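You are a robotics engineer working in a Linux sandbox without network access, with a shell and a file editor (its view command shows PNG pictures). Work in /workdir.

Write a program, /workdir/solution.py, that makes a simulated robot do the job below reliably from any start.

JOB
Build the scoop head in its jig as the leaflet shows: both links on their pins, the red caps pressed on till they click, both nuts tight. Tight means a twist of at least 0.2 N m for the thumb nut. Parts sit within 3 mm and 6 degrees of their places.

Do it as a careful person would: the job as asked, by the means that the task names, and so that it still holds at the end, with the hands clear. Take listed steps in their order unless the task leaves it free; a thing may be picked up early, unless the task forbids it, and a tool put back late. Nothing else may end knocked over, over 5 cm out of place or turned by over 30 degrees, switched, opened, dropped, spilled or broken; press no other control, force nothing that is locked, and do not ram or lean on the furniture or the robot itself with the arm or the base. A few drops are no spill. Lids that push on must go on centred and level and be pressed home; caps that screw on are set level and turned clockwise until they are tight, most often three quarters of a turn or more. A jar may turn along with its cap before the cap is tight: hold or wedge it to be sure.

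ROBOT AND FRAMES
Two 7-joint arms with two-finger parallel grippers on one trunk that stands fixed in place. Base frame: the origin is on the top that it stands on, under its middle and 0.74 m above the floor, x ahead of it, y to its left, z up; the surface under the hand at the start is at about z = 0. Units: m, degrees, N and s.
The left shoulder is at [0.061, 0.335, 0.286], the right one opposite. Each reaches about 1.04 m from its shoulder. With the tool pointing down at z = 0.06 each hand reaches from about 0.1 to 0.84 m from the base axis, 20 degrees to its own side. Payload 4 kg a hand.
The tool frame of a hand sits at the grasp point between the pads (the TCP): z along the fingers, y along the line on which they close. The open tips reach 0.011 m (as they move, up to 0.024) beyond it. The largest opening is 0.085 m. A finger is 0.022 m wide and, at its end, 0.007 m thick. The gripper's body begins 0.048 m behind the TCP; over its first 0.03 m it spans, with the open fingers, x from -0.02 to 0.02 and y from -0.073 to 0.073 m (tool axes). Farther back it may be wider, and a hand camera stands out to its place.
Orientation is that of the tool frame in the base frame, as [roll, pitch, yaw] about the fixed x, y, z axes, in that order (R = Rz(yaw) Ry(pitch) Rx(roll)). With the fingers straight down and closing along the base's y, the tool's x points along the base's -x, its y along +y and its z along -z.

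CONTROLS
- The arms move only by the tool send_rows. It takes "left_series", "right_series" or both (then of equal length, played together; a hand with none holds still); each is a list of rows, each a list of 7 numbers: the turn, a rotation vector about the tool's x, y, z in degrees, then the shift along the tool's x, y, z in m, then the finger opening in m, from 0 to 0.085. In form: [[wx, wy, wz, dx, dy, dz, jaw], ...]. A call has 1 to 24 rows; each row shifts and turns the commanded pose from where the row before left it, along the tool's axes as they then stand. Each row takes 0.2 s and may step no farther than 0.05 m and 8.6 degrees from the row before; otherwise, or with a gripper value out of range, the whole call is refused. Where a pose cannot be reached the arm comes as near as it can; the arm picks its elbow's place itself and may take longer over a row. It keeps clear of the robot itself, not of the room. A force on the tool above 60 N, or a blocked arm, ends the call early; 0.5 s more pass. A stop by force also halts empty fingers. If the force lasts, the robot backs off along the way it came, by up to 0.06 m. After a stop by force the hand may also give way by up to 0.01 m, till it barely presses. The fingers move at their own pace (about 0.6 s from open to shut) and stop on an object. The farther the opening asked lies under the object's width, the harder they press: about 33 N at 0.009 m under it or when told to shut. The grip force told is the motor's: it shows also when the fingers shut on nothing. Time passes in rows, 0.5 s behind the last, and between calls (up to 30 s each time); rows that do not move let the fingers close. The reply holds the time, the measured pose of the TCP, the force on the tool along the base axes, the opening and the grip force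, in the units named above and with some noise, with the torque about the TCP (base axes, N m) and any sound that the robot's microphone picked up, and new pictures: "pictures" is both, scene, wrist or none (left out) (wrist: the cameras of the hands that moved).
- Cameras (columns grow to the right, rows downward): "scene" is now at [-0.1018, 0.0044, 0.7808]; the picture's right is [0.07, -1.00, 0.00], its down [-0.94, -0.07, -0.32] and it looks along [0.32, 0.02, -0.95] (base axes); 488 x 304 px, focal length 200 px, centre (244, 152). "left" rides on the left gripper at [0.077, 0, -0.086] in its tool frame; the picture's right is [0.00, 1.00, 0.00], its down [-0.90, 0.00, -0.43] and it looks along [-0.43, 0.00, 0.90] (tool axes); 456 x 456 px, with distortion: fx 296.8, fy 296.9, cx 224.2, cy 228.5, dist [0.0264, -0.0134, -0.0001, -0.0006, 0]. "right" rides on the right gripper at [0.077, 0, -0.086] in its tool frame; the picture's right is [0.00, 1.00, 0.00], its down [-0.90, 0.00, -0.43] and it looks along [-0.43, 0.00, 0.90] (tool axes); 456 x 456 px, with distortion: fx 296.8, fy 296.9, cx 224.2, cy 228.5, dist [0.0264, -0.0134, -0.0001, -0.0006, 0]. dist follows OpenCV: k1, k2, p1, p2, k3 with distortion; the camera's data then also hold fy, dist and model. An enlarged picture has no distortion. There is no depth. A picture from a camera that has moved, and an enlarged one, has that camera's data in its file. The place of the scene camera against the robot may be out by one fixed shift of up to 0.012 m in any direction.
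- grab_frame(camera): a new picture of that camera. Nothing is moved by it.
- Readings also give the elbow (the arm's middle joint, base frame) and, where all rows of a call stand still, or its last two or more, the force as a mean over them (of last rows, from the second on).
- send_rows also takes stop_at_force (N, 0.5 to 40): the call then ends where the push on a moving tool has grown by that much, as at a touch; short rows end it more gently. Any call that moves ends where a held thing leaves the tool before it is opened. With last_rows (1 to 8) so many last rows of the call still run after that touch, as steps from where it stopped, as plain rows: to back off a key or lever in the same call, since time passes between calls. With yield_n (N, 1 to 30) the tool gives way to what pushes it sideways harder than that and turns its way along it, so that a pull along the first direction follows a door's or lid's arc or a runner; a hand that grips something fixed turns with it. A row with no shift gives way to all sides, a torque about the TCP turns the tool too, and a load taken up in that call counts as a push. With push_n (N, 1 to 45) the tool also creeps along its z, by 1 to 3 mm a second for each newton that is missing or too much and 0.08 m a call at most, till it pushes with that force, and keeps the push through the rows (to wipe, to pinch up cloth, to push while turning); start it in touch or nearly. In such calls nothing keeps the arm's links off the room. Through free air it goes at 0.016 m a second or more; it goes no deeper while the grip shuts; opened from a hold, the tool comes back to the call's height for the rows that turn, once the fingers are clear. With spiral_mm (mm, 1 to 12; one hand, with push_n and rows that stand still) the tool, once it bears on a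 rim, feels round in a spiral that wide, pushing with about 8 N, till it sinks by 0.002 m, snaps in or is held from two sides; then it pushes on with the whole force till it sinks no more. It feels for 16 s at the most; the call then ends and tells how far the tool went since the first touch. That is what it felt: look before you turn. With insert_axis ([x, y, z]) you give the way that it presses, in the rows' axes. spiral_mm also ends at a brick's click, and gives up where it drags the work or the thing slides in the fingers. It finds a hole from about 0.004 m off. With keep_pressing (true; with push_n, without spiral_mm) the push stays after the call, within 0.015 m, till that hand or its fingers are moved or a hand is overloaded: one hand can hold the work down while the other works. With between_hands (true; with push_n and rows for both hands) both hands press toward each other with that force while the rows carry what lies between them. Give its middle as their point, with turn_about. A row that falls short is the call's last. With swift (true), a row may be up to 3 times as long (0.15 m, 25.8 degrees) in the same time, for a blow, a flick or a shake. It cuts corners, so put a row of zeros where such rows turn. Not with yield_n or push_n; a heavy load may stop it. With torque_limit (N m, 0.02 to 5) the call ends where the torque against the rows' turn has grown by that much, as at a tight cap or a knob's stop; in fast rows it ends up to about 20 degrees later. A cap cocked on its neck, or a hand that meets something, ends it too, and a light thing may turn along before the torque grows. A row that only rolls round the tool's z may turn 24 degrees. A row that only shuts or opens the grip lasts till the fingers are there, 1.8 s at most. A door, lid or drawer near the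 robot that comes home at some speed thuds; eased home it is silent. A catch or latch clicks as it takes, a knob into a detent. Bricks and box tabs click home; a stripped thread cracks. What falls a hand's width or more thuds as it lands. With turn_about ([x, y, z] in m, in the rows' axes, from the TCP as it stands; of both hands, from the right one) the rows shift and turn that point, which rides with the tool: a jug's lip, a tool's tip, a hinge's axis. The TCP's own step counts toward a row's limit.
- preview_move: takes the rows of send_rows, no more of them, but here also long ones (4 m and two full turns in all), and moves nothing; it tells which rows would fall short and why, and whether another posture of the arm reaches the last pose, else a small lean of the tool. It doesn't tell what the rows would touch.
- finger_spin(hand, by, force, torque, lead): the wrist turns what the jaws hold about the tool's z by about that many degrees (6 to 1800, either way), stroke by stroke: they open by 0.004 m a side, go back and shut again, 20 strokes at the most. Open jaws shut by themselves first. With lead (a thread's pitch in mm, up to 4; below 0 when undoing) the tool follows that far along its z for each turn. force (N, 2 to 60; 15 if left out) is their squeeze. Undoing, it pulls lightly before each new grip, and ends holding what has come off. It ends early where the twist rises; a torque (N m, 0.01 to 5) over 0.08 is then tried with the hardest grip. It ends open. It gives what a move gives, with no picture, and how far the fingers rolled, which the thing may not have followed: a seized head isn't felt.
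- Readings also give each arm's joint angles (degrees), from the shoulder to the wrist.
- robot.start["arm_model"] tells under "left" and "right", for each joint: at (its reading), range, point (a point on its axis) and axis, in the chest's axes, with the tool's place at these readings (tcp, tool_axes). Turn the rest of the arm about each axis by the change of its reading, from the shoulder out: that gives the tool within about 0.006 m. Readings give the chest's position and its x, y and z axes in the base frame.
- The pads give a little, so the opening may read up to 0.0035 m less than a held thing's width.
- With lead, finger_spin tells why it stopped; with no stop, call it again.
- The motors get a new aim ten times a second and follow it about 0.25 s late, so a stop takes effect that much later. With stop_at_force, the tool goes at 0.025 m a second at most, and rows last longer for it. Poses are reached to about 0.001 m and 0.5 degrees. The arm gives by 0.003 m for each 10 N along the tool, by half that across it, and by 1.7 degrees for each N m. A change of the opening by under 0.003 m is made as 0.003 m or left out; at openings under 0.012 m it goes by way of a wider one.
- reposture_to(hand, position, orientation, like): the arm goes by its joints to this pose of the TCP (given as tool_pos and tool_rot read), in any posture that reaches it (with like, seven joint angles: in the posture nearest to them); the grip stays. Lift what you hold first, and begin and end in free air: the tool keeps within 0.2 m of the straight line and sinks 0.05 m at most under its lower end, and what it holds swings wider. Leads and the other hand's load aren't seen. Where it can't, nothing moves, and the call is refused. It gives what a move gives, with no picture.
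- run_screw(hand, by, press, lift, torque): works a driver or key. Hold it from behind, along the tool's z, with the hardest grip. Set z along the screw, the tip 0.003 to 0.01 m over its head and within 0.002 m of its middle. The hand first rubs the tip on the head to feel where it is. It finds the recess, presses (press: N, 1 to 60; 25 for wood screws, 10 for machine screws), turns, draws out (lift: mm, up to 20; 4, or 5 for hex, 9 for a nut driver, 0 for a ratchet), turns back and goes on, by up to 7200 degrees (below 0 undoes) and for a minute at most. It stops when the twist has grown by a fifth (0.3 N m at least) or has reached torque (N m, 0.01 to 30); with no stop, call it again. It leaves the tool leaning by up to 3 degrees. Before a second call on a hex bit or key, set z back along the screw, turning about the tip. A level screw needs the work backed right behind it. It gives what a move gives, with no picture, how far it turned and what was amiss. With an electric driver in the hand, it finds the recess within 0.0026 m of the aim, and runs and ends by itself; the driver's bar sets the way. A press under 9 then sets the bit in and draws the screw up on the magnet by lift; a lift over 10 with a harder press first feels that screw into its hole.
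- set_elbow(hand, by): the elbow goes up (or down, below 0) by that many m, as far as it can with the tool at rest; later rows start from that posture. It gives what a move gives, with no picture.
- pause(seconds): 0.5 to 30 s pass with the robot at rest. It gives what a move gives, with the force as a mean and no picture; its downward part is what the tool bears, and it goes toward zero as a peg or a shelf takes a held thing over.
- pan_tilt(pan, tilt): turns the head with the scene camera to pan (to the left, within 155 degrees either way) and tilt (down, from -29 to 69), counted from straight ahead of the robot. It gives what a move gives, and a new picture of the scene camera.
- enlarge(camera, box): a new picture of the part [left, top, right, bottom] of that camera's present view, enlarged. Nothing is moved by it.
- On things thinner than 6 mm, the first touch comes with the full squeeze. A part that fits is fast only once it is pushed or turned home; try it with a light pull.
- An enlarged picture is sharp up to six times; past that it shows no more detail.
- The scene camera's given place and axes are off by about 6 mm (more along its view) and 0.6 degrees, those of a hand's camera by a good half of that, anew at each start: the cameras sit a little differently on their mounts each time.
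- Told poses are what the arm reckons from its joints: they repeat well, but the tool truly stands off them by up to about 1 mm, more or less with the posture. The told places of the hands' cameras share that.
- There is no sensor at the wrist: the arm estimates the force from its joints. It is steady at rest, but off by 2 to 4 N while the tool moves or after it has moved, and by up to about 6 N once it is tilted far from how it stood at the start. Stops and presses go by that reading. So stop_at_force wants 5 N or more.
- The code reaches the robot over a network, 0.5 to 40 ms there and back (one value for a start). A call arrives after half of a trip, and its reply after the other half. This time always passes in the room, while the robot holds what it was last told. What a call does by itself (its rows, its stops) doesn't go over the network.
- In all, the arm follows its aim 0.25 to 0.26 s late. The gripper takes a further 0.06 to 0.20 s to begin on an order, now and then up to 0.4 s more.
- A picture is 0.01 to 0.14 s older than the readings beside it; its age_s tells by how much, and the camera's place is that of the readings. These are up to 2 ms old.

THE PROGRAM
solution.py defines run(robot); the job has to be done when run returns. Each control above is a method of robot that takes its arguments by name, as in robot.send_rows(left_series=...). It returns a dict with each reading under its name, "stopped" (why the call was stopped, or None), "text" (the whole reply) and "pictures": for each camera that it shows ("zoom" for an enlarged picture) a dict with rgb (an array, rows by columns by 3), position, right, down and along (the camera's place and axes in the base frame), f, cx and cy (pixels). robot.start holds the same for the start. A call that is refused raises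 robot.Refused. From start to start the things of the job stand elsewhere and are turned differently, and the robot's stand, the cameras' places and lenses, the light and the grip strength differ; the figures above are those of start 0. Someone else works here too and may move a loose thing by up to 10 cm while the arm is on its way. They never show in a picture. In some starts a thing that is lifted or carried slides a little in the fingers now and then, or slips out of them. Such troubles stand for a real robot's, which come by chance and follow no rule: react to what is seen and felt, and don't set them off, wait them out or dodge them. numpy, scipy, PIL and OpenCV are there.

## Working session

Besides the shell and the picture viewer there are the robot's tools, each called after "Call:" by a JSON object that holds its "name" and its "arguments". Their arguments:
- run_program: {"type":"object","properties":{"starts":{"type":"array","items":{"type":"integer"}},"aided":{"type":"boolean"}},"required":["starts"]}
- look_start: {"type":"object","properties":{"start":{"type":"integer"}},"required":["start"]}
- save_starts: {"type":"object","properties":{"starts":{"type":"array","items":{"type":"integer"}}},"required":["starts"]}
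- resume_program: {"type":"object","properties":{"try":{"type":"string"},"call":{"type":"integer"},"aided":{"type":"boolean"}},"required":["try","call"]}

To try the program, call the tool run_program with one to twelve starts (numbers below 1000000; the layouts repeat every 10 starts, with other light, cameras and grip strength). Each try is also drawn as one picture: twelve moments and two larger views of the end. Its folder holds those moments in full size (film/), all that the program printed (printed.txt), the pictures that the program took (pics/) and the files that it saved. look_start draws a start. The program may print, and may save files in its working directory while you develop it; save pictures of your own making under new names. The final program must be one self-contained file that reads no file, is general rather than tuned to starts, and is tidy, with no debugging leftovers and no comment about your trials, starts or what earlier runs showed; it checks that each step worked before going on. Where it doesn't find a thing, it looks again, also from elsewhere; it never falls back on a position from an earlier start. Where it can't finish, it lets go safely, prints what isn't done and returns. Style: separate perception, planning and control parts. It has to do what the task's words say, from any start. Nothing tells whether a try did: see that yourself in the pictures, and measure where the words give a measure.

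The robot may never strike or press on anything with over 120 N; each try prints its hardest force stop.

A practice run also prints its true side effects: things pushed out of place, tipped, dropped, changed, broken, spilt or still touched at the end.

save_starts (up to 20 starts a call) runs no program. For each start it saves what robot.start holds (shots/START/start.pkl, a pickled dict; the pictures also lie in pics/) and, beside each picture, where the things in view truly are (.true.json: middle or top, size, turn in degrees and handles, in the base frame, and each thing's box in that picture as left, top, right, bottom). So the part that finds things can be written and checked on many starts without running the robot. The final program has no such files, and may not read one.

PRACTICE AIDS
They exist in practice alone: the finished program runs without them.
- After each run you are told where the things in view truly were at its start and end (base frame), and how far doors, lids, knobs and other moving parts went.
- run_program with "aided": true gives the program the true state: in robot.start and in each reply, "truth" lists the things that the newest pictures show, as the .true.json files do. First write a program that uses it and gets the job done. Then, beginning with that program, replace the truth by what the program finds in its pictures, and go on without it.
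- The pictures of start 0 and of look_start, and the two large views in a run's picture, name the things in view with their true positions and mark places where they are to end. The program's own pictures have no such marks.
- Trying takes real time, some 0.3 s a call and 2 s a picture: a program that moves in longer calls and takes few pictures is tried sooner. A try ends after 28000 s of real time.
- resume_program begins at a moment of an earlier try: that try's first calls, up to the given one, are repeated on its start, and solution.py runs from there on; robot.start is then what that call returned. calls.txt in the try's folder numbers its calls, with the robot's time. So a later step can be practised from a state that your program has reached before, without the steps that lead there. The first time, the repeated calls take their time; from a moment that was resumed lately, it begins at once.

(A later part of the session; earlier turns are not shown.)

```bash
cd /workdir; sed -n 1,330p src/70_job.py
```

```text
# =============================================================================
# The job
# =============================================================================

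@dataclass
class Step:
    """One part of the leaflet's order. Poses and heights are in the jig's frame."""
    name: str
    shape: Shape
    seat: object                # gives the part's pose from the parts fitted so far
    entry: float                # the top of what it goes over
    finish: object              # what brings it home and lets go, once it is over its pins
    short: tuple = (0, 0, 0)    # where it is lowered to, counted from its seat
    rests: bool = True          # whether it bears on something there


TIGHT, TIGHTENING = 0.3, 0.4    # N m, with a margin for the wrist's reckoning
FEELING_PATH = np.r_[[(0, 1.3), (0, 0), (0, -1.4), (1.3, 0), (-1.3, 0)], circle(0, 0, 2.5, 6)[:, ::-1],
                     circle(0, 0, 3.6, 8)[:, ::-1]]


def jaw_pin(fitted, side):
    return carry(fitted[JAWS[side].name].pose, (JAW_PIN[0], side * JAW_PIN[1], 0))[:2]


def slider_lag(fitted):
    """How far the slider stands behind its place."""
    return SLIDER_X - fitted["slider"].pose[0, 3] if "slider" in fitted else 0.0


def out_of_reach(fitted):
    """Whether the slider, which no link holds yet, stands too far back for one."""
    return slider_lag(fitted) > 1 and all(part.shape is not LINK for part in fitted.values())


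def link_seat(fitted, side):
    """Between the slider's pin and the jaw's; it meets the jaw's first, and so stays within that one's play."""
    front, back = jaw_pin(fitted, side), carry(fitted["slider"].pose, (0, side * SLIDER_PIN_Y, 0))[:2]
    along = (front - back) / math.dist(front, back)
    half = np.clip(math.dist(front, back), LINK_SPAN - 1.2, LINK_SPAN + 1.2) / 2
    return flat(*front - along * half, LINK_LEVEL, math.degrees(math.atan2(along[1], along[0])))


def leaflet_steps():
    sides, studs = {"left": 1, "right": -1}.items(), dict(zip(("front", "back"), STUD_XS)).items()
    pin_top = PLATE_TOP + JAW_PIN_TOP
    return [
        Step("left jaw", JAWS[1], lambda _: flat(0, PIVOT_Y, PLATE_TOP, 0.6), PIVOT_TOP, Job.let_go),
        Step("right jaw", JAWS[-1], lambda _: flat(0, -PIVOT_Y, PLATE_TOP, -0.6), PIVOT_TOP, Job.press_down,
             (0, 0, 7.5), rests=False),
        *(Step(f"{name} bush", BUSH, lambda _, x=x: shift(x, 0, BLOCK_TOP), STUD_TOP, Job.let_go)
          for name, x in studs),
        Step("slider", SLIDER, lambda fitted: shift(SLIDER_X - slider_lag(fitted), 0, BLOCK_TOP), STUD_TOP,
             Job.push_forward, (-4, 0, 0)),
        *(Step(f"{name} link", LINK, lambda fitted, s=side: link_seat(fitted, s), pin_top, Job.let_go)
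          for name, side in sides),
        *(Step(f"{name} cap", CAP, lambda fitted, s=side: shift(*jaw_pin(fitted, s), CAP_LEVEL), pin_top,
               Job.snap_on, (0, 0, 1)) for name, side in sides),
        Step("cover", COVER, lambda _: shift(z=COVER_LEVEL), STUD_TOP, Job.let_go),
        *(Step(f"{name} nut", NUT, lambda _, x=x: shift(x, 0, NUT_LEVEL), STUD_TOP, Job.screw_down, (0, 0, 5.2))
          for name, x in studs)]


class Worker:
    """Moves the hands about the table, looks for things and carries them."""

    def __init__(self, robot):
        self.rig = Rig(robot)
        view = self.rig.overview()
        self.scene = Scene(view)
        self.scene.update(view)
        self.margin = WIDE_MARGIN

    # ---- getting about ----

    def room(self, hand, leave_out=(), as_if_alone=False):
        other = self.rig.other(hand)
        return Room(hand.model, self.scene, other.model.column if as_if_alone else other.body, self.margin, leave_out)

    def route(self, hand, goal, as_if_alone=False, thorough=True):
        room = self.room(hand, as_if_alone=as_if_alone)
        return find_route(room, hand.tool, goal, hand.envelope, bool(hand.held), thorough)

    def go_over(self, hand, pose, also=np.empty((0, 4))):
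        """Takes a hand through the air to a pose, or as near above it as is safe.

        The other arm makes way if it has to, also for the way down and for a line of sight, given as balls.
        """
        other, goal = self.rig.other(hand), lifted(pose, hand.envelope)
        if hand.model.posture(pose) is None or hand.model.posture(goal) is None:
            raise Trouble(f"the {hand.name} arm does not reach that far")
        outline = bulk(hand.envelope)
        needed = np.r_[hand.model.body(pose, outline), hand.model.body(goal, outline), also]
        in_the_way = ball_gap(needed, other.body[len(other.model.column):]) < 10
        hand.tidy_posture(self.room(hand))
        route = None if in_the_way else self.route(hand, goal, thorough=False)
        if route is None and (route := self.route(hand, goal, as_if_alone=True)) is not None:
            sweep = np.concatenate([needed] + [hand.model.body(stop, outline) for leg in route for stop in leg[::-2]])
            if not self.make_way(other, sweep):
                route = self.route(hand, goal) if not in_the_way or self.make_way(other, needed) else None
        if route is None:
            raise Trouble(f"no way was found for the {hand.name} arm")
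        hand.fly(route, self.room(hand))

    def make_way(self, hand, sweep):
        """Takes an arm out of the way of some balls. Returns whether it could."""
        hand.tidy_posture(self.room(hand))
        poses = waiting_poses(self.room(hand), hand.tool, hand.envelope, sweep,
                              (self.scene.jig or self.scene.table).pose)
        for thorough, pose in itertools.product((False, True), poses[:5]):
            route = self.route(hand, pose, thorough=thorough)
            if route is not None:
                hand.fly(route, self.room(hand))
                hand.waiting = True
                return True
        return False

    # ---- looking ----

    def look(self, hand, thing, attitude, distance=225.0, screens=Solids(), earlier=()):
        """A wide view of a thing from about that attitude, past some screens and unlike the earlier views."""
        points = carry(thing.pose, thing.shape.marks[::5])
        candidates = look_attitudes(attitude, points, screens, [thing.centre - view.eye for view in earlier])
        for as_if_alone, choice in ((False, candidates[:10]), (True, candidates), (False, candidates[10:])):
            room = self.room(hand, as_if_alone=as_if_alone)
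            for pose in itertools.islice(viewpoints(room, hand.mount, hand.outline, points, distance, choice), 3):
                with suppress(Trouble):
                    self.go_over(hand, pose, beads((pose @ hand.mount)[:3, 3], thing.centre, 20))
                    return hand.picture()
        raise Trouble(f"the {hand.name} hand found no place from which to see the {thing.shape.name}")

    def calibrate(self, hand):
        """Learns how the hand's camera sits, from several views of the jig."""
        if hand.calibrated:
            return
        scene, sightings = self.scene, []
        points = carry(scene.jig.pose, at_height(rectangle(-130, 70, -40, 40), 20))
        poses = list(viewpoints(self.room(hand, as_if_alone=True), hand.mount, hand_balls(WIDEST_OPENING), points, 270,
                                attitudes(30, (0, 20, 35)), 10))
        hand.opening = WIDEST_OPENING
        for pose in sorted(spread_out(poses, 4), key=lambda pose: hand.model.to_polar(pose)[5]):
            with suppress(Trouble):
                self.go_over(hand, pose, beads((pose @ hand.mount)[:3, 3], scene.jig.centre, 40))
                fit = scene.sight_jig(hand.picture(), [fit.pose for _, fit in sightings[-1:]])
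                if fit.support > 0.6:
                    sightings.append((hand.tool.copy(), fit))
        result = calibrate(hand.mount, sightings) if len(sightings) > 1 else None
        if result is None:
            scene.jig = scene.jig if sightings else None
            raise Trouble(f"the {hand.name} camera did not find the jig")
        before = scene.jig.centre
        hand.mount, scene.jig.pose = result
        hand.calibrated = True
        if not self.rig.head_offset.any():
            self.rig.head_offset = (scene.jig.centre - before) * (1, 1, 0)
            scene.correct(self.rig.head_offset)

    def examine(self, hand, part):
        """Finds out from three sides whether this is a part, and how it lies. Returns the views."""
        scene, views, guess = self.scene, [], part.pose
        for _ in range(5):
            scene.update(self.look(hand, part, hand.tool, screens=solids_of(scene.assembly()), earlier=views))
            views = views[-2:] + [hand.picture(part.centre, part.shape.radius + 25)]
            support = scene.measure_fallen(views, part, guess)
            if support < 0.45:
                break
            if len(views) == 3 and support > 0.7:
                scene.confirm(part)
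                return views
        scene.dismiss(part)
        raise Trouble(f"the {part.shape.name} is not where it seemed to be")

    def survey(self, view, shape):
        """Takes in a view. If a part of this kind is astray, examines whatever may be it."""
        scene = self.scene
        scene.update(view)
        if shape not in scene.astray:
            return
        for part in [part for part in scene.of_kind(shape) if not part.sure] + scene.suspects(view, shape):
            for hand in sorted(self.rig.hands, key=lambda hand: math.dist(hand.model.shoulder, part.centre)):
                if not scene.knows(shape) and not scene.settled(part):
                    with suppress(Trouble):
                        self.calibrate(hand)
                        self.examine(hand, part)
            if not part.sure and not scene.knows(shape) and not scene.settled(part):
                scene.dismiss(part)

    def look_over(self, shape):
        """Looks at the parts of the table that do not count as seen, until this kind is found."""
        scene = self.scene
        bare_ground = scene.backdrop() + scene.assembly()[:shape not in scene.astray]
        scene.seen |= solids_of(bare_ground).distance(scene.cells + (0, 0, 5)) < 10
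        while not scene.knows(shape) and not scene.seen.all():
            cells = np.flatnonzero(~scene.seen)
            spots = scene.spots()[cells]
            options = [(hand, *search_view(self.room(hand, as_if_alone=True), hand.mount, hand.outline, spots))
                       for hand in self.rig.hands]
            hand, pose, seen = max(options, key=lambda option: option[2].sum())
            if seen.sum() < 3:
                break
            scene.seen[cells[seen]] = True
            with suppress(Trouble):
                self.go_over(hand, pose, beads((pose @ hand.mount)[:3, 3], spots[seen].mean(0), 50))
                self.survey(hand.picture(), shape)

    def search(self, shape):
        """Finds things of this kind: where none has looked yet, where the table is not bare, and at last anywhere."""
        scene = self.scene
        while self.rig.dropped:
            scene.lose(self.rig.dropped.pop())
        for attempt in range(4):
            if scene.knows(shape):
                break
            if attempt > 1:
                scene.decoys.clear()
                scene.astray |= {shape} - {JIG}
            if attempt or shape in scene.astray:
                self.survey(self.rig.overview(), shape)
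            if attempt:
                scene.seen &= scene.bare & (attempt < 3)
            self.look_over(shape)
        if not (scene.jig if shape is JIG else scene.of_kind(shape)):
            raise GiveUp(f"the {shape.name} is nowhere to be seen")

    def look_at_part(self, hand, plan):
        """Finds the plan's part again from close by. Returns it, and the views that show how it lies."""
        scene, part = self.scene, plan.part
        for _ in range(3):
            scene.update(self.look(hand, part, plan.grasp))
            before, part = part, scene.nearest(part.shape, part.centre, 150) or part
            if math.dist(part.centre, before.centre) < 50:
                break
        if part.sure or part.shape not in scene.astray:
            views = [hand.picture(part.centre, part.shape.radius + 14)]
            if scene.measure_loose(views, part, 0.85 if part.sure else 0.8):
                return part, views
        return part, self.examine(hand, part)

    def look_at_load(self, hand):
        """Measures how the part lies in the fingers. Returns the view, and whether it showed the part."""
        held = hand.held
        view = hand.picture(hand.load.centre, held.shape.radius + 14)
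        fit = fit_held(view, held, hand.tool)
        shown = fit.support > 0.66
        if shown:
            held.pose = inv(hand.tool) @ fit.pose
        return view, shown

    # ---- choosing ----

    def plans(self, parts, seat, favourite):
        """Hands with plans to get one of these parts to the seat, then to better places; the best first."""
        hands, shape = self.rig.hands, parts[0].shape
        hand_of = {hand.model: hand for hand in hands}

        def effort(plan):
            hand = hand_of[plan.arm]
            spins = [hand.model.to_polar(pose)[5] for pose in (hand.tool, plan.grasp, plan.delivery)]
            return (abs(np.diff(spins)).sum() / 20 + apart(plan.grasp, shift(*hand.model.shoulder)) / 60
                    + 8 * hand.waiting + 8 * (not hand.calibrated) - 30 * (hand is favourite) - plan.merit)

        rooms = {part: [self.room(hand, [part], True) for hand in hands] for part in parts}
        if seat is None:
            handy = [list(holds(shape, [shape.grip], [0]))] * len(hands)
        else:
            ways = [seatings(self.room(hand, parts, True), shape, self.scene.jig.pose @ seat) for hand in hands]
            handy = [sorted((hold for hold, _ in way), key=lambda hold: hold.cost) for way in ways]
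            direct = [plan for part in parts for room, way in zip(rooms[part], ways)
                      for plan in direct_plans(room, part, way)]
            for plan in sorted(direct, key=effort)[:4]:
                yield hand_of[plan.arm], plan
        for part in sorted(parts, key=lambda part: part.toppled):
            for turning in (True, False)[:1 + part.toppled]:
                for plan in sorted(staging_plans(rooms[part], self.scene, part, handy, turning), key=effort):
                    yield hand_of[plan.arm], plan

    def choose(self, groups, seat, favourite=None):
        """The best plan that can be carried out for the first group of parts that has one.

        The margins are narrowed only if there is none. Parts that cannot be taken at all are sought afresh.
        """
        for parts, self.margin in itertools.product(filter(None, groups), (WIDE_MARGIN, NARROW_MARGIN)):
            for hand, plan in itertools.islice(self.plans(parts, seat, favourite), 24):
                if can_carry(self.room(hand, [plan.part], True), plan):
                    return hand, plan
        for part in itertools.chain(*groups):
            if part.sure:
                self.scene.dismiss(part)
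            self.scene.astray.add(part.shape)
        raise Trouble(f"no way was found to take the {part.shape.name}")

    # ---- handling ----

    def close_on(self, hand, plan, views):
        """From just above the part, looks at it once more, goes down and grips it."""
        scene, part, planned = self.scene, plan.part, plan.grasp
        view, least = hand.picture(part.centre, part.shape.radius + 12), 0.5 if part.sure else 0.6
        if not (scene.measure_loose([view], part, least) and scene.measure_loose([view] + views, part, least)
                and much_alike(plan.grasp, planned)):
            raise Trouble(f"the {part.shape.name} does not lie as it did")
        hand.align(plan.hover)
        if hand.lower(hand.tool[2, 3] - plan.grasp[2, 3], 8):
            raise Trouble(f"the fingers met something at the {part.shape.name}")
        hand.take(part.shape, plan.hold, plan.grasp)
        scene.loose.remove(part)

    def pick(self, hand, plan, views):
        grasp, hover, hand.opening = plan.grasp, plan.hover, plan.opening
        way_in = way_up(self.room(hand, [plan.part], True), hover, hand_balls(plan.opening))
        beside = way_in[0] if way_in else hover
        self.scene.misses.append(grasp)
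        self.go_over(hand, beside, hand.model.body(grasp, bulk(hand.envelope)))
        hand.via([beside, hover], 20)
        try:
            self.close_on(hand, plan, views)
        except Trouble:
            hand.via([hover, beside], 6)
            raise
        self.scene.misses.clear()
        hand.line(raised(hand.tool, 8), 4)
        hand.via(way_up(self.room(hand), hand.tool, hand.outline) or [], 15)
        hand.rise()
        hand.check_load()

    def hand_over(self, giver, plan):
        """Passes the held part to the other hand in the air, which can then put it down the right way up."""
        taker, shape = self.rig.other(giver), plan.part.shape
        self.go_over(giver, plan.delivery)
        self.look_at_load(giver)
        grasp, taker.opening = giver.load.pose @ plan.onward.pose, plan.onward.width + HANDOVER_PLAY
```

```bash
cd /workdir; sed -n 331,640p src/70_job.py
```

```text
        route = self.route(taker, grasp @ STAND_OFF)
        if route is None:
            raise Trouble(f"the hands found no way to pass the {shape.name}")
        taker.fly(route, self.room(taker))
        giver.check_load()
        try:
            if taker.line(grasp, 10, stop_at_force=10)["stopped"]:
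                raise Trouble(f"the fingers met something at the {shape.name}")
            taker.take(shape, plan.onward, grasp)
            giver.release(HANDOVER_PLAY)
        finally:
            idle = giver if taker.held else taker
            idle.line(idle.tool @ STAND_OFF, 10)
        self.lay_aside(taker)
        if taker.held:
            raise Trouble(f"no place was found for the {shape.name}")

    def put_down(self, hand, pose):
        """Sets the held part on the table, after a look whether the place is still free."""
        held = hand.held
        self.go_over(hand, pose @ inv(held.pose))
        view = hand.picture()
        _, shown = self.look_at_load(hand)
        view.blank_out(hand.load, 4)
        self.scene.update(view)
        goal = pose @ inv(held.pose)
        if self.room(hand).low_clearance(goal, hand.outline) < 3:
            raise Trouble(f"the place for the {held.shape.name} is taken")
        hand.line(raised(goal, 25), 20)
        if hand.lower(17, 8):
            raise Trouble(f"the {held.shape.name} met something on its way down")
        hand.lower(11, 6, 1.5)
        if not shown:
            self.scene.astray.add(held.shape)
        sure = shown and (lean_of(pose) > 1 or held.shape in self.scene.astray)
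        self.scene.loose.append(Thing(held.shape, pose, sure))
        hand.release(8 if shown else 26)
        hand.rise(gently=16)

    def lay_aside(self, hand):
        """Puts the held part down at some free place."""
        room, load = self.room(hand, as_if_alone=True), hand.load
        goals = (goal for place in free_poses(self.scene, load, load.centre)
                 for ease, goal in placings(room, load.shape, place, hand.hold, 8, 4)[:1] if ease > 5)
        for goal in itertools.islice(goals, 0, 40, 8):
            with suppress(Trouble):
                self.put_down(hand, goal)
            if not hand.held:
                return
            hand.rise()

    def fetch(self, shape, seat):
        """Gets a part of this kind into a hand that can seat it. Returns the hand and its plan.

        A part that has fallen on the jig is taken first, and what lies on top of a part is moved before it.
        """
        scene = self.scene
        for _ in range(8):
            self.search(shape)
            parts = [part for part in scene.of_kind(shape) if not scene.riders(part)]
            parts, goal = (parts, seat) if parts else (scene.riders(scene.of_kind(shape)[0])[:1], None)
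            hand, plan = self.choose([[part for part in parts if scene.on_jig(part) == fallen]
                                      for fallen in (True, False)], goal)
            self.calibrate(hand)
            part, views = self.look_at_part(hand, plan)
            if scene.riders(part):
                continue
            taker, plan = self.choose([[part]], goal, hand)
            if taker is hand:
                self.pick(hand, plan, views)
                if plan.direct:
                    return hand, plan
                if plan.onward:
                    self.hand_over(hand, plan)
                else:
                    self.put_down(hand, plan.goal)
        raise Trouble(f"the {shape.name} could not be brought to the jig")


class Job(Worker):
    """The steps of the leaflet."""

    def __init__(self, robot):
        super().__init__(robot)
        self.holds = {}     # by step, the hand that put the part in and its pose at that

    # ---- getting a part over its pins ----

    def landing(self, step, spin=0.0):
        """The pose in the jig that a part is lowered to; a round part may be turned as is handy."""
        return shift(*step.short) @ step.seat(self.scene.fitted) @ turn(2, 0 if step.shape.symmetry else spin)

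    def aim(self, hand, step, spin):
        """Looks at the jig and the held part. Returns the tool's pose with the part lowered."""
        scene, held = self.scene, hand.held
        landing = self.landing(step, spin)
        aside = shift(y=14 * np.sign(landing[1, 3]) * (step.shape is LINK))
        self.go_over(hand, scene.jig.pose @ landing @ aside @ inv(held.pose))
        wide = hand.picture()
        close, shown = self.look_at_load(hand)
        if not shown or abs(to_step(hand.hold.pose @ held.pose)[3:]).max() > 10:
            raise Trouble(f"the {held.shape.name} lies askew in the fingers")
        if not scene.measure_jig([wide, close], hand.load.solids):
            hand.calibrated = False
            raise Trouble("the jig is not where it was")
        if step.shape in (LINK, CAP):
            scene.measure_linkage([wide, close], hand.load.solids)
        if out_of_reach(scene.fitted):
            raise Trouble("the slider has slipped back")
        return scene.jig.pose @ self.landing(step, spin) @ inv(held.pose)

    def slide_on(self, hand, step, goal):
        """Lowers the part over its pins, feeling for them where it catches. Returns whether it is down."""
        def height():
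            return hand.tool[2, 3] - goal[2, 3]

        leeway = 2.0 if step.shape is COVER else 4.0    # the part may have tilted a little in the fingers
        hand.lower(height() + 3 * step.rests, 8, 3)
        for way in np.diff(FEELING_PATH, axis=0, prepend=0):
            before = height()
            if before < leeway:
                break
            hand.feel(self.scene.jig.pose[:3, :2] @ way, 6)
            if 2 < height() < before - 1.5:
                hand.lower(height() + 3 * step.rests, 12, 3)
        hand.check_load()
        return height() < leeway

    def insert(self, hand, step, spin):
        for _ in range(3):
            goal = self.aim(hand, step, spin)
            hand.line(lifted(goal, hand.outline), 20)
            hand.align(raised(goal, step.entry - self.landing(step)[2, 3] + 3))
            if self.slide_on(hand, step, goal):
                return
            hand.rise(gently=6)
        raise Trouble(f"the {step.name} did not go on")

    # ---- bringing it home ----

    def press(self, hand, step, force):
        """Pushes on a part with the fingertips, one on each side of any pin. Returns its height above its seat."""
        opening = 0.0 if step.shape in (CAP, LINK) else 9.0
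        hand.set_opening(opening)
        top = (self.scene.jig.pose @ step.seat(self.scene.fitted))[2, 3] + step.shape.grip.top + tip_reach(opening)
        hand.lower(hand.tool[2, 3] - top + 1 + force / 4, force, 3)
        return hand.tool[2, 3] - top

    def let_go(self, hand, step):
        hand.release(6)

    def push_forward(self, hand, step=None):
        """Moves the slider along its slots until it stops against the bushes."""
        jig = self.scene.jig.pose
        hand.line(raised(hand.tool, 2))
        hand.line(jig @ shift(14) @ inv(jig) @ hand.tool, 1.5, stop_at_force=11)
        hand.release(6)

    def close_up(self):
        """Grips the slider again where it lies, and pushes it forward."""
        hand, pose = self.holds["slider"]
        hand.opening = SLIDER.grip.width + 10
        self.go_over(hand, pose)
        hand.align(raised(pose, 20))
        if hand.lower(19, 8):
            raise Trouble("the fingers met something at the slider")
        hand.set_opening(0)
        self.push_forward(hand)
        self.scene.fitted["slider"].pose = shift(SLIDER_X, 0, BLOCK_TOP)
        hand.rise(gently=16)

    def press_down(self, hand, step):
        """Lets go of a jaw that leaves the fingers no room, and pushes it the rest of the way."""
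        hand.release(3)
        hand.line(raised(hand.tool, step.shape.grip.depth + 4), 5)
        self.press(hand, step, 10)

    def snap_on(self, hand, step):
        """Presses a cap until it is heard to click."""
        for _ in range(3):
            if not self.rig.heard_click():
                hand.lower(5, 12, 1.5)
        hand.release(6)

    def screw_down(self, hand, step):
        """Turns a nut down its stud until it is tight."""
        seated = raised(self.scene.jig.pose @ step.seat(self.scene.fitted) @ hand.hold.pose, 2)
        hand.line(raised(hand.tool, 1))
        for _ in range(8):
            hand.spin(TIGHTENING)
            hand.line(seated @ turn(2, yaw_of(inv(seated) @ hand.tool) - 90))
            if hand.wring(TIGHTENING) >= TIGHT:
                return
        raise GiveUp(f"the {step.name} did not get tight")

    def put_in(self, hand, step, spin):
        self.rig.sounds.clear()
        self.insert(hand, step, spin)
        self.holds[step.name] = hand, hand.tool.copy()
        step.finish(self, hand, step)
        self.scene.fitted[step.name] = Thing(step.shape, step.seat(self.scene.fitted))
        hand.rise(gently=16)

    # ---- checking it ----

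    def seen_in_place(self, hand, step):
        scene, attitude = self.scene, hand.tool
        part = scene.fitted[step.name]
        for side in (0, 50, -50):
            with suppress(Trouble):
                view = self.look(hand, Thing(part.shape, scene.jig.pose @ part.pose), turn(2, side) @ attitude, 170)
                scene.measure_jig([view])
                scene.measure_linkage([view])
                seat = step.seat(scene.fitted)
                fit = scene.measure_fitted([view], part, part.pose, firmness(1, 1, 1, 0.3, 0.3, 1))
                if fit.support > 0.55 and apart(fit.pose, seat) < 2.5 and abs(fit.pose[2, 3] - seat[2, 3]) < 2:
                    return True
        return False

    def check(self, step):
        """Makes sure that a part is home, after a push if need be. If it is not, it counts as loose again."""
        scene, (hand, pose) = self.scene, self.holds[step.name]
        if (step.shape is not CAP or self.rig.heard_click()) and self.seen_in_place(hand, step):
            return
        self.go_over(hand, pose)
        height = self.press(hand, step, 30 if step.shape is CAP else 12)
        hand.rise(gently=8)
        fast = step.shape is NUT or step.shape is CAP and self.rig.heard_click()
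        if abs(height) > 2 or not (fast or self.seen_in_place(hand, step)):
            part = scene.fitted.pop(step.name)
            stray = Thing(part.shape, raised(scene.jig.pose @ part.pose, max(height, 0)))
            scene.lose(stray)
            scene.loose.append(stray)
            raise Trouble(f"the {step.name} is not in its place")

    # ---- the whole job ----

    def do(self, step):
        self.search(JIG)
        if any(hand.held for hand in self.rig.hands):
            raise Trouble("a hand is not free")
        if step.name not in self.scene.fitted:
            if out_of_reach(self.scene.fitted):
                self.close_up()
            hand, plan = self.fetch(step.shape, self.landing(step))
            self.put_in(hand, step, yaw_of(inv(self.scene.jig.pose) @ plan.goal))
        self.check(step)

    def recover(self):
        """Brings the hands up into free air, with nothing in them."""
        for hand in self.rig.hands:
            with suppress(Trouble):
                hand.rise(gently=8 * (lowest(hand.tool, hand.outline) < SAFE_LEVEL - 5))
                if hand.held:
                    self.lay_aside(hand)

    def stand_back(self):
        """Takes both arms away from the middle of the table and looks at it afresh."""
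        for hand in self.rig.hands:
            with suppress(Trouble):
                self.make_way(hand, beads((100, 0, 300), (600, 0, 300), 120))
        self.scene.forget()
        self.scene.update(self.rig.overview())

    def persist(self, step):
        """Tries a step until it has worked."""
        for attempt in range(14):
            try:
                self.margin = WIDE_MARGIN if attempt < 5 else NARROW_MARGIN
                return self.do(step)
            except Trouble as trouble:
                print(f"{step.name}: {trouble}")
                self.recover()
                if attempt % 3 == 2:
                    self.stand_back()
        raise GiveUp(f"the {step.name} could not be put in")

    def report(self, steps):
        """Looks once more at the caps and the cover, which keep all other parts in."""
        hand, _ = self.holds[steps[-1].name]
        unseen = [step.name for step in steps if step.shape in (CAP, COVER) and not self.seen_in_place(hand, step)]
        print(f"All parts went in, but these do not show now: {', '.join(unseen)}." if unseen
              else "The scoop head is built.")

    def run(self):
        steps, done = leaflet_steps(), 0
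        try:
            for step in steps:
                self.persist(step)
                done += 1
            self.report(steps)
        except Exception as reason:
            print(f"Stopped: {reason}. Not done: {', '.join(step.name for step in steps[done:])}.")
            self.recover()
        for hand in self.rig.hands:
            with suppress(Trouble):
                hand.rise(180)


def run(robot):
    Job(robot).run()
```

```bash
cd /workdir; sed -n 330,805p src/30_perception.py
```

```text
        return ((normals @ rotations).astype(np.float32) @ (corners - shape.centre).T.astype(np.float32)).max(2)

    down = np.array([(0, 0, -1.0)] * 3)
    normals = np.r_[planes[:, :3], down]
    gaps = -np.c_[planes @ (*middle, 1) + reach(planes[:, :3], shape.painted_corners),
                  reach(down, shape.corners) + floor - middle[2]]
    weights, slack = np.ones_like(gaps), 0.03 * shape.radius + 0.5
    for _ in range(4):
        stiffness = np.einsum("nj,ja,jb->nab", weights, normals, normals, optimize=True) + 0.02 * np.eye(3)
        steps = np.linalg.solve(stiffness, ((weights * gaps) @ normals)[..., None])[..., 0]
        errors = (gaps - steps @ normals.T) / slack
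        weights = 1 / (1 + errors ** 2)
        weights[errors[:, -1] < 0, -3:] = 5
    poses = np.tile(np.eye(4), (len(rotations), 1, 1))
    poses[:, :3, :3], poses[:, :3, 3] = rotations, middle + steps - rotations @ shape.centre
    return poses, np.log1p(errors[:, :-2] ** 2).mean(1)


def outline_guesses(views, shape, paint, middle, known):
    """Unlike poses in which the shape has about the outline that the views show round a point."""
    def best_of(rotations, count, nudges):
        misses = fit_between(planes, shape, rotations, middle, floor)[1]
        for _ in range(count):
            best = rotations[misses.argmin()]
            misses[(rotations * best).sum(1)[:, 0 if shape.symmetry else 2:].min(1) > 0.92] = np.inf
            for size in (5, 2):
                nearby = Rotation.from_rotvec(size * nudges, degrees=True).as_matrix() @ best
                poses, errors = fit_between(planes, shape, nearby, middle, floor)
                best = nearby[errors.argmin()]
            yield poses[errors.argmin()]

    planes = np.concatenate([outline_planes(view, shape, paint, middle, known) for view in views])
    if len(planes) < 6:
        return
    floor = floor_under(known, middle, 0.6 * shape.radius)
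    angles = itertools.product(range(0, 360, 15), range(0, 91 if shape.reversible else 181, 15),
                               range(0, shape.symmetry or 1, 15))
    nudges = np.array(list(itertools.product((0, -1, 1), repeat=3)))
    yield from best_of(Rotation.from_euler("ZYZ", list(angles), degrees=True).as_matrix(), 16, nudges)
    for rest in shape.rests:
        yield from best_of(np.array([turn(2, yaw)[:3, :3] @ rest for yaw in range(0, 360, 10)]), 2, nudges[:3])


def colours_show(view, thing, others):
    """Whether a thing's colours, however it lies, show where it is not hidden."""
    points = carry(thing.pose, thing.shape.marks)
    flags = view.flags_at(points, view.colours)
    flags = flags[(flags != BLOCKED) & ~others.hide(view.eye, points)]
    return len(flags) > 0.3 * len(points) and (flags & np.bitwise_or.reduce(thing.shape.patch_paints) > 0).mean() > 0.55


def is_gone(view, thing):
    """Whether a picture shows the bare table where a thing was, and round about."""
    points = carry(thing.pose, thing.shape.marks)[:, None] + at_height(np.r_[circle(0, 0, 7, 6), [(0, 0)]], 0)
    return (view.flags_at(points, view.colours) & BLUE > 0).mean() > 0.93


def fit_fallen(views, shape, middle, known, guesses=()):
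    """Fits a part that may lie in any way at about that point.

    The support is less for a pose that is sunk into things or hidden by them.
    """
    def discounted(fit):
        corners = carry(fit.pose, shape.corners)
        sunk = -min(corners[:, 2].min(), others.distance(corners).min())
        return replace(fit, support=fit.support * min(1.0, fit.shown / 0.55) - 0.04 * max(0.0, sunk - 1))

    def best(count, poses, reach):
        poses = [pose @ shape.half_turns[0] if shape.reversible and lean_of(pose) > 90 else pose for pose in poses]
        fits = [discounted(fit_edges(views, shape.fallen, pose, prior, reach, others)) for pose in poses]
        return sorted(fits, key=lambda fit: -fit.support)[:count]

    def view_by_view(pose):
        """Judges a pose by each view alone, since the views may disagree by a little."""
        fits = [fit_edges([view], shape.fallen, pose, firmness(*[0.5] * 6), 1.2, others) for view in views]
        support = np.average([fit.support for fit in fits], weights=[fit.shown + 0.01 for fit in fits])
        return discounted(Fit(pose, fits[0].information, support, np.mean([fit.shown for fit in fits])))

    others = solids_of(known).grown(-1)
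    prior, wide = firmness(3, 3, 3, 8, 8, 8 if shape.symmetry else 0.1), 2 + shape.radius / 15
    fits = best(6, [pose for paint in shape.patch_paints
                    for pose in outline_guesses(views, shape, paint, middle, known)], wide) + best(2, guesses, wide)
    fits += best(3, [fit.pose @ half for fit in fits[:2] + fits[6:] for half in shape.half_turns], wide)
    fits += best(2, [levelled(shape, fit.pose) for fit in fits if 2 < lean_of(fit.pose) < 15], 3)
    return max((view_by_view(fit.pose) for fit in best(5, [fit.pose for fit in fits], 1.5)),
               key=lambda fit: fit.support, default=Fit(shift(*middle), np.zeros((6, 6)), 0.0))


# ---- the table and what stands on it ----------------------------------------

@dataclass
class Table:
    pose: np.ndarray
    half: np.ndarray

    def inset(self, points):
        """How far inside the edge of the top the points are."""
        return (self.half - abs(carry(inv(self.pose), points)[..., :2])).min(-1)

    def grid(self, spacing):
        xs, ys = (np.arange(spacing / 2 - half, half, spacing) for half in self.half)
        return carry(self.pose, at_height(np.array(list(itertools.product(xs, ys))), 0))


def find_table(view):
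    mask = cv2.morphologyEx((view.flags & BLUE > 0).astype(np.uint8), cv2.MORPH_OPEN, np.ones((9, 9)))
    outlines = cv2.findContours(mask, cv2.RETR_EXTERNAL, cv2.CHAIN_APPROX_SIMPLE)[0]
    largest = max(map(cv2.contourArea, outlines))
    pixels = np.concatenate([line[:, 0] for line in outlines if cv2.contourArea(line) > 0.04 * largest])
    hull = cv2.approxPolyDP(cv2.convexHull(pixels), 4, True)[:, 0]
    corners = view.ground(hull)[:, :2]
    sides = np.roll(corners, -1, 0) - corners
    weights = (sides ** 2).sum(1) * view.contains((hull + np.roll(hull, -1, 0)) / 2, 10)
    angles = np.degrees(np.arctan2(sides[:, 1], sides[:, 0]))
    offsets = wrap(4 * (angles - angles[:, None])) / 4
    votes = weights * (abs(offsets) < 3)
    best = votes.sum(1).argmax()
    axes = turn(2, angles[best] + np.average(offsets[best], weights=votes[best]))
    low, high = (pick(corners @ axes[:2, :2], axis=0) for pick in (np.min, np.max))
    return Table(axes @ shift(*(low + high) / 2), (high - low) / 2)


def find_leaflet(view, table):
    places = table.grid(20)
    places = places[table.inset(places) > 70]
    best_score, best = 0.0, None
    for yaw in range(0, 360, 4):
        poses = np.tile(turn(2, yaw), (len(places), 1, 1))
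        poses[:, :3, 3] = places
        feet = places[:, None] + carry(poses[0], LEAFLET.corners * (1, 1, 0)) - places[0]
        facing = (view.eye - places) @ poses[0, :3, 1] < 0
        poses = poses[(table.inset(feet).min(1) > -40) & facing]
        if len(poses):
            scores = colour_scores(view, LEAFLET, poses)
            if scores.max() > best_score:
                best_score, best = scores.max(), poses[scores.argmax()]
    if best_score < 0.7:
        return None
    return Thing(LEAFLET, fit_edges([view], LEAFLET, best, firmness(20, 20, 3, 0.3, 0.3, 4), 20).pose)


# The colour that gives each kind of thing away, and the range of its patch's area.
CLUES = {JIG: (WOOD, 1500, 30000), BOARD: (WOOD, 4000, 30000), COVER: (GREEN, 1200, 12000),
         JAWS[1]: (YELLOW, 200, 1100), JAWS[-1]: (YELLOW, 200, 1100), SLIDER: (PALE, 700, 7000),
         LINK: (ORANGE, 120, 2200), CAP: (RED, 50, 500), BUSH: (YELLOW, 25, 400), NUT: (DARK, 250, 1500)}


def either_way(shape, pose):
    """The cover's outline does not tell which way round it lies."""
    return [pose, pose @ shape.half_turns[2]] if shape is COVER else [pose]


def best_fit(views, shape, guesses, prior, reach, others=Solids()):
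    return max((fit_edges(views, shape, guess, prior, reach, others) for guess in guesses),
               key=lambda fit: fit.support)


def resting_level(view, shape, point):
    """How high a part lies, going by the colours round it: the table, a board or the cover."""
    flags = view.flags_at(point + at_height(circle(0, 0, min(shape.radius + 4, 24), 24), 0))
    if (flags & (WOOD | GREEN) > 0).sum() <= 0.6 * (flags & BLUE > 0).sum():
        return 0.0
    return 15.0 if shape is LINK else 8.0


def identify(view, shape, point, rest):
    """The thing that lies like `rest` where the picture shows that point, and how sure that is; or None."""
    point = view.ground(view.project(point), carry(rest, shape.anchor)[2])[0]
    pose = search_colours(view, shape, point, 0.4 * shape.radius, rest)
    share, sureness = colour_match(view, Thing(shape, pose))
    if share < 0.3 or sureness < 0.6:
        return None
    prior = firmness(5, 5, 1.5, 0.5, 0.5, 3 if shape.symmetry else 0.1)
    fit = best_fit([view], shape, either_way(shape, pose), prior, shape.grain)
    share, sureness = colour_match(view, Thing(shape, fit.pose))
    least_share, least_support = (0.45, 0.56) if shape in (NUT, SLIDER) else (0.3, 0.35)
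    if share < least_share or sureness < 0.7 or fit.support < least_support:
        return None
    return Thing(shape, fit.pose), sureness + fit.support + 0.2 * share


def find_things(view, shapes, table):
    """The things of these kinds that a picture shows, with how sure each is."""
    found = []
    for shape in shapes:
        paint, least, most = CLUES[shape]
        for point, area in view.blobs(paint, shape.anchor[2]):
            if least < area < most and table.inset(point) > -20:
                level = 0.0 if shape in (JIG, BOARD, COVER) else resting_level(view, shape, point)
                finding = identify(view, shape, point, shift(z=level))
                if not finding and not shape.symmetry:
                    finding = identify(view, shape, point, raised(tipped(shape, turn(1, 90)), level))
                found += [finding] if finding else []
    kept = []
    for thing, sureness in sorted(found, key=lambda item: -item[1] - item[0].shape.radius / 400):
        if not any(overlap(thing, other) for other, _ in kept):
            kept.append((thing, sureness))
    return kept


def alike(a, b):
    """Whether two findings are the same thing."""
    return a.shape is b.shape and math.dist(a.centre, b.centre) < 14 + a.shape.radius / 2


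def overlap(a, b):
    """Whether two findings claim the same place. Small parts may lie on flat ones."""
    small, large = sorted((a, b), key=lambda thing: thing.shape.radius)
    if large.shape in (BOARD, COVER) and small.shape is not large.shape:
        return False
    return large.solids.distance([small.centre])[0] < 4.5


class Scene:
    """What is known of the table: the loose things on it and the parts already in the jig."""

    def __init__(self, view):
        self.table = find_table(view)
        self.leaflet = find_leaflet(view, self.table)
        self.jig = None
        self.loose = []
        self.decoys = []        # what looked like a part from afar, but is none
        self.fitted = {}        # by step, with poses in the jig's frame
        self.astray = set()     # the kinds of which a part may lie anywhere and in any way
        self.misses = []        # the grasps that were tried in vain since a part was last taken
        self.cells = self.table.grid(20)
        self.seen, self.bare = np.zeros((2, len(self.cells)), bool)

    def assembly(self):
        if self.jig is None:
            return []
        return [self.jig] + [Thing(part.shape, self.jig.pose @ part.pose) for part in self.fitted.values()]

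    def backdrop(self):
        return [self.leaflet] if self.leaflet else []

    def of_kind(self, shape):
        return [thing for thing in self.loose if thing.shape is shape]

    def lacking(self, shape):
        """How many parts of this kind are not in the jig yet."""
        return PARTS_LIST[shape] - sum(part.shape is shape for part in self.fitted.values())

    def knows(self, shape):
        """Whether the search for this kind is over; if a part went astray, all have to be accounted for."""
        if shape in self.astray:
            return sum(part.sure for part in self.of_kind(shape)) >= self.lacking(shape)
        return bool(self.jig if shape is JIG else self.of_kind(shape))

    def lose(self, part):
        """Notes that a part has fallen from there."""
        self.astray.add(part.shape)
        self.seen &= np.hypot(*(self.cells - part.centre)[:, :2].T) > 350

    def forget(self):
        """Keeps only the loose things that were examined."""
        self.loose = [thing for thing in self.loose if thing.sure]
        self.seen[:] = False

    def spots(self):
        """For each cell, a point just above whatever is known to stand there."""
        solids, spots = solids_of(self.assembly() + self.loose), self.cells + (0, 0, 8)
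        for _ in range(12):
            spots[solids.distance(spots) < 4, 2] += 8
        return spots

    def nearest(self, shape, point, within):
        near = [thing for thing in self.of_kind(shape) if math.dist(thing.centre, point) < within]
        return min(near, key=lambda thing: math.dist(thing.centre, point), default=None)

    def correct(self, offset):
        """Shifts all that is known, once it is clear how far off the head camera is."""
        for thing in filter(None, [self.table, self.leaflet, *self.loose, *self.decoys]):
            thing.pose = shift(*offset) @ thing.pose
        self.cells += offset

    def riders(self, part):
        """The loose parts that lie on this one."""
        return [thing for thing in self.loose if part.shape.symmetry and not thing.shape.symmetry
                and thing.centre[2] > part.centre[2]
                and part.solids.distance([(*thing.centre[:2], part.centre[2])])[0] < 4]

    def on_jig(self, part):
        return self.jig.solids.distance([(*part.centre[:2], 5)])[0] < 0

    def update(self, view):
        """Replaces what was known of the part of the table that the picture shows."""
        for thing in self.backdrop():
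            view.blank_out(thing, 10)
        if self.jig is None:
            self.jig = next((jig for jig, _ in find_things(view, [JIG], self.table)), None)
        kept = [thing for thing in self.loose if thing.sure and not is_gone(view, thing)]
        for thing in self.assembly() + kept:
            view.blank_out(thing, 3)
        wanted = [BOARD, *filter(self.lacking, PARTS_LIST)]
        found = [thing for thing, _ in find_things(view, wanted, self.table)
                 if not any(alike(thing, other) for other in self.decoys + kept)
                 and not any(overlap(thing, other) for other in kept)]
        screens = solids_of(thing for thing in found if thing.shape.height > 20).grown(-1)

        def still_believed(old):
            if old.sure or old.shape not in wanted or any(alike(new, old) or overlap(new, old) for new in found):
                return old in kept
            points = np.r_[carry(old.pose, old.shape.marks), old.centre + at_height(circle(0, 0, 22, 12), 0)]
            hidden = (view.flags_at(points) == BLOCKED) | screens.hide(view.eye, points)
            return hidden.mean() > 0.05 or not old.toppled and colours_show(view, old, screens)

        self.loose = [thing for thing in self.loose if still_believed(thing)] + found
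        flags = view.flags_at(self.cells[:, None] + at_height(np.r_[circle(0, 0, 9, 8), [(0, 0)]], 0))
        shown = (flags != BLOCKED).all(1) & ~screens.hide(view.eye, self.cells)
        self.bare[shown] = (flags[shown] & BLUE > 0).all(1)
        self.seen |= shown & (view.flags_at(self.cells[:, None] + at_height(circle(0, 0, 22, 6), 10)) != BLOCKED).all(1)

    def surroundings(self, part):
        """What is known to stand about a part."""
        return self.assembly() + [thing for thing in self.loose if thing is not part and thing.shape is not BOARD
                                  and not alike(thing, part) and (thing.sure or not overlap(thing, part))]

    def no_smaller(self, shape):
        """The loose things of other kinds that are large enough to be mistaken for this one."""
        return [thing for thing in self.loose if thing.shape is not shape and thing.shape.radius > shape.radius - 1]

    def suspects(self, view, shape):
        """What may be a fallen part of this kind, on the table or on the jig; the likeliest first."""
        known = self.assembly() + [thing for thing in self.loose if thing.sure or thing in self.no_smaller(shape)]
        view.flags = view.colours.copy()
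        for thing in lookalikes(shape, known) + self.backdrop():
            view.blank_out(thing, 1.5)
        (thickness, width, length), ground, found = shape.sizes, solids_of(known), []
        for paint in shape.patch_paints[:2]:
            for point, area in view.blobs(paint, thickness / 2, thickness / 4):
                ray = np.linspace(view.ground(view.project(point), SAFE_LEVEL)[0], point, 50)
                point = ray[np.argmax(np.r_[ground.distance(ray[1:] - (0, 0, 2)) < 0, True])]
                if (0.2 * thickness < area / length < 1.8 * width and self.table.inset(point) > 0
                        and not any(alike(Thing(shape, shift(*point - shape.centre)), other)
                                    for other in self.decoys + [thing for _, thing in found])):
                    fit = fit_fallen([view], shape, point, known)
                    found.append((fit.support, Thing(shape, fit.pose)))
        return [thing for support, thing in sorted(found, key=lambda item: -item[0]) if support > 0.55]

    def sight_jig(self, view, guesses):
        """Fits the jig in a picture from a camera that may sit some way off its place."""
        guesses = guesses + [search_colours(view, JIG, carry(self.jig.pose, JIG.anchor), 40)]
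        guesses += [self.jig.pose @ shift(x) for x in (0, -12, 12)]
        return best_fit([view], JIG, guesses, firmness(8, 8, 8, 1, 1, 3), 8, solids_of(self.assembly()[1:]))

    def measure_loose(self, views, part, least):
        """Refits a loose part in some close views. Returns whether that share of its edges shows."""
        fit = fit_loose(views, part, solids_of(self.surroundings(part)).grown(-1))
        if fit.support > least:
            part.pose = fit.pose
            self.loose = [thing for thing in self.loose if thing is not part] + [part]
        return fit.support > least

    def measure_fallen(self, views, part, guess):
        """Refits what may be a part, however it lies. Returns how well it fits; 0 if it is something else."""
        known = self.surroundings(part)
        fit, others = fit_fallen(views, part.shape, part.centre, known, [part.pose, guess]), solids_of(known).grown(-1)
        part.pose = fit.pose
        rivals = [thing for thing in self.no_smaller(part.shape) if overlap(thing, part)]
        if any(fit_loose(views, rival, Solids()).support > max(0.8, fit.support - 0.1) for rival in rivals):
            return 0.0
        return fit.support * (1 if any(colours_show(view, part, others) for view in views) else 0.6)

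    def settled(self, part):
        """Whether this finding has been examined already."""
        return (any(alike(part, decoy) for decoy in self.decoys)
                or any(thing.sure and math.dist(thing.centre, part.centre) < 0.8 * thing.shape.radius
                       for thing in self.of_kind(part.shape)))

    def confirm(self, part):
        part.sure = True
        if lean_of(part.pose) < (2 if part.shape.symmetry else 8):
            part.pose = levelled(part.shape, part.pose)
        self.loose = [thing for thing in self.loose if not overlap(thing, part)
                      and thing is not part and (thing.sure or not alike(thing, part))] + [part]

    def dismiss(self, part):
        self.loose = [thing for thing in self.loose if thing is not part]
        self.decoys.append(part)

    def measure_jig(self, views, others=Solids()):
        """Refits the jig. Returns whether it was found about where it was."""
        others += solids_of(self.assembly()[1:] + [thing for thing in self.loose if thing.shape.height > 30])
        fit = fit_edges(views, JIG, self.jig.pose, firmness(1.5, 1.5, 0.35, 0.05, 0.05, 0.3), 2.5, others)
        if fit.support < 0.8:
            guesses = [self.jig.pose @ flat(0, y, 0, yaw) for y, yaw in ((0, 0), (2, 0), (-2, 0), (0, 1.3), (0, -1.3))]
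            wider = best_fit(views, JIG, guesses, firmness(3, 3, 0.6, 0.1, 0.1, 0.8), 5, others)
            fit = wider if wider.support > fit.support + 0.05 else fit
        if fit.support > 0.6:
            self.jig.pose = fit.pose
        return fit.support > 0.6

    def measure_fitted(self, views, part, guess, prior, others=Solids()):
        """Fits a part in the jig; the guess and the result are in the jig's frame."""
        others += solids_of([self.jig] + [Thing(other.shape, self.jig.pose @ other.pose)
                                          for other in self.fitted.values() if other is not part]).grown(-0.5)
        fit = fit_edges(views, part.shape, self.jig.pose @ guess, prior, 3, others)
        return replace(fit, pose=inv(self.jig.pose) @ fit.pose)

    def measure_linkage(self, views, others=Solids()):
        """Refits the parts that can still move in the jig: the jaws turn and the slider slides."""
        for part in self.fitted.values():
            if part.shape in JAWS.values():
                fit = self.measure_fitted(views, part, part.pose, firmness(0.1, 0.1, 0.1, 0.03, 0.03, 1.5), others)
                part.pose = fit.pose if fit.support > 0.5 else part.pose
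            elif part.shape is SLIDER:
                fits = [self.measure_fitted(views, part, shift(SLIDER_X - lag, 0, BLOCK_TOP),
                                            firmness(2, 0.3, 0.1, 0.03, 0.03, 0.3), others) for lag in range(-1, 12, 3)]
                part.pose = max((fit for fit in fits if fit.support > 0.65 and fit.shown > 0.18), default=part,
                                key=lambda fit: fit.support - 0.008 * apart(fit.pose, part.pose)).pose


def fit_loose(views, part, others):
    """Fits a part that lies as it is known to, or else flat on the table or on something low."""
    shape, view = part.shape, views[0]
    spin = 3 if shape.symmetry else 0.1
    if part.sure:
        tilt, axes = 2 if part.toppled else 0.1, block_diag(part.pose[:3, :3], np.eye(3))
        prior = axes.T @ firmness(2, 2, 0.8, tilt, tilt, spin) @ axes
        return fit_edges(views, shape.fallen, part.pose, prior, 3, others)

    def in_line(pose):
        """The pose, moved until the first view shows it where it shows the part."""
        centre = carry(pose, shape.centre)
        return shift(*view.ground(view.project(part.centre), centre[2])[0] - centre) @ pose

    guesses = [in_line(pose) for level in (0, 8, 15)[:2 + (shape is LINK)]
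               for pose in either_way(shape, flat(z=level, yaw=yaw_of(part.pose)))]
    return best_fit(views, shape, guesses, firmness(3, 3, 0.8, 0.05, 0.05, spin), 3, others)


def fit_held(view, held, tool):
    """Fits a part in the fingers; they fix it along their closing line, but it may have slid between them."""
    def merit(fit):
        slide = math.dist(carry(fit.pose, shape.centre), carry(believed, shape.centre))
        return fit.support - 0.01 * slide - 0.005 * angle_between(fit.pose, believed)

    shape, believed = held.shape if lean_of(held.pose) > 110 else held.shape.fallen, tool @ held.pose
    swing = 3 if held.shape in JAWS.values() else 0.5 if shape.symmetry else 0.1
    axes = block_diag(held.pose[:3, :3], held.pose[:3, :3])
    firm = axes.T @ firmness(1.5, 0.5, 0.8, 0.3, 0.7, swing) @ axes
    slack = axes.T @ firmness(3, 0.5, 2, 0.3, 4, 2 * swing) @ axes
    fits = [fit_edges([view], shape, believed, firm, reach) for reach in (2, 5)]
    if max(fit.support for fit in fits) < 0.8:
        slides = itertools.product((-4.5, 0, 4.5), (-3, 0, 4), (-8, 0, 8))
        guesses = [tool @ shift(x, 0, z + 20) @ turn(1, tilt) @ shift(z=-20) @ held.pose for x, z, tilt in slides]
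        rough = shape if shape.symmetry else held.shape.fallen
        slid = max((fit_edges([view], rough, guess, slack, 3) for guess in guesses), key=merit)
        fits.append(fit_edges([view], shape, slid.pose, firm, 1.5))
    return max(fits, key=merit)


def calibrate(mount, sightings):
    """Finds how the camera sits on the hand, and where the jig is; None if the sightings disagree.

    Each sighting is the tool's pose and a fit of the jig that was made with the old mount.
    """
    def errors(x):
        jig = jig_pose @ from_step(x[6:])
        steps = [x[:6] / (3, 3, 3, 0.4, 0.4, 0.4), [jig[2, 3] / 0.5, jig[2, 0] / 0.002, jig[2, 1] / 0.002]]
        steps += [whiten @ to_step(inv(jig) @ tool @ mount @ from_step(x[:6]) @ seen) for tool, seen, whiten in terms]
        return np.concatenate(steps)

    jig_pose = sightings[0][1].pose
    wobble = np.linalg.inv(firmness(0.2, 0.2, 0.2, 0.05, 0.05, 0.05))
    terms = [(tool, inv(tool @ mount) @ fit.pose,
              np.linalg.cholesky(np.linalg.inv(np.linalg.inv(fit.information) + wobble)).T)
             for tool, fit in sightings]
    x = least_squares(errors, np.zeros(12), loss="soft_l1", f_scale=2.0).x
    true_mount, jig_pose = mount @ from_step(x[:6]), jig_pose @ from_step(x[6:])
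    misses = [np.linalg.norm((inv(jig_pose) @ tool @ true_mount @ seen)[:3, 3]) for tool, seen, _ in terms]
    if max(misses) < 2:
        return true_mount, jig_pose
    worst = np.argmax(misses)
    return calibrate(mount, sightings[:worst] + sightings[worst + 1:]) if len(sightings) > 2 else None
```

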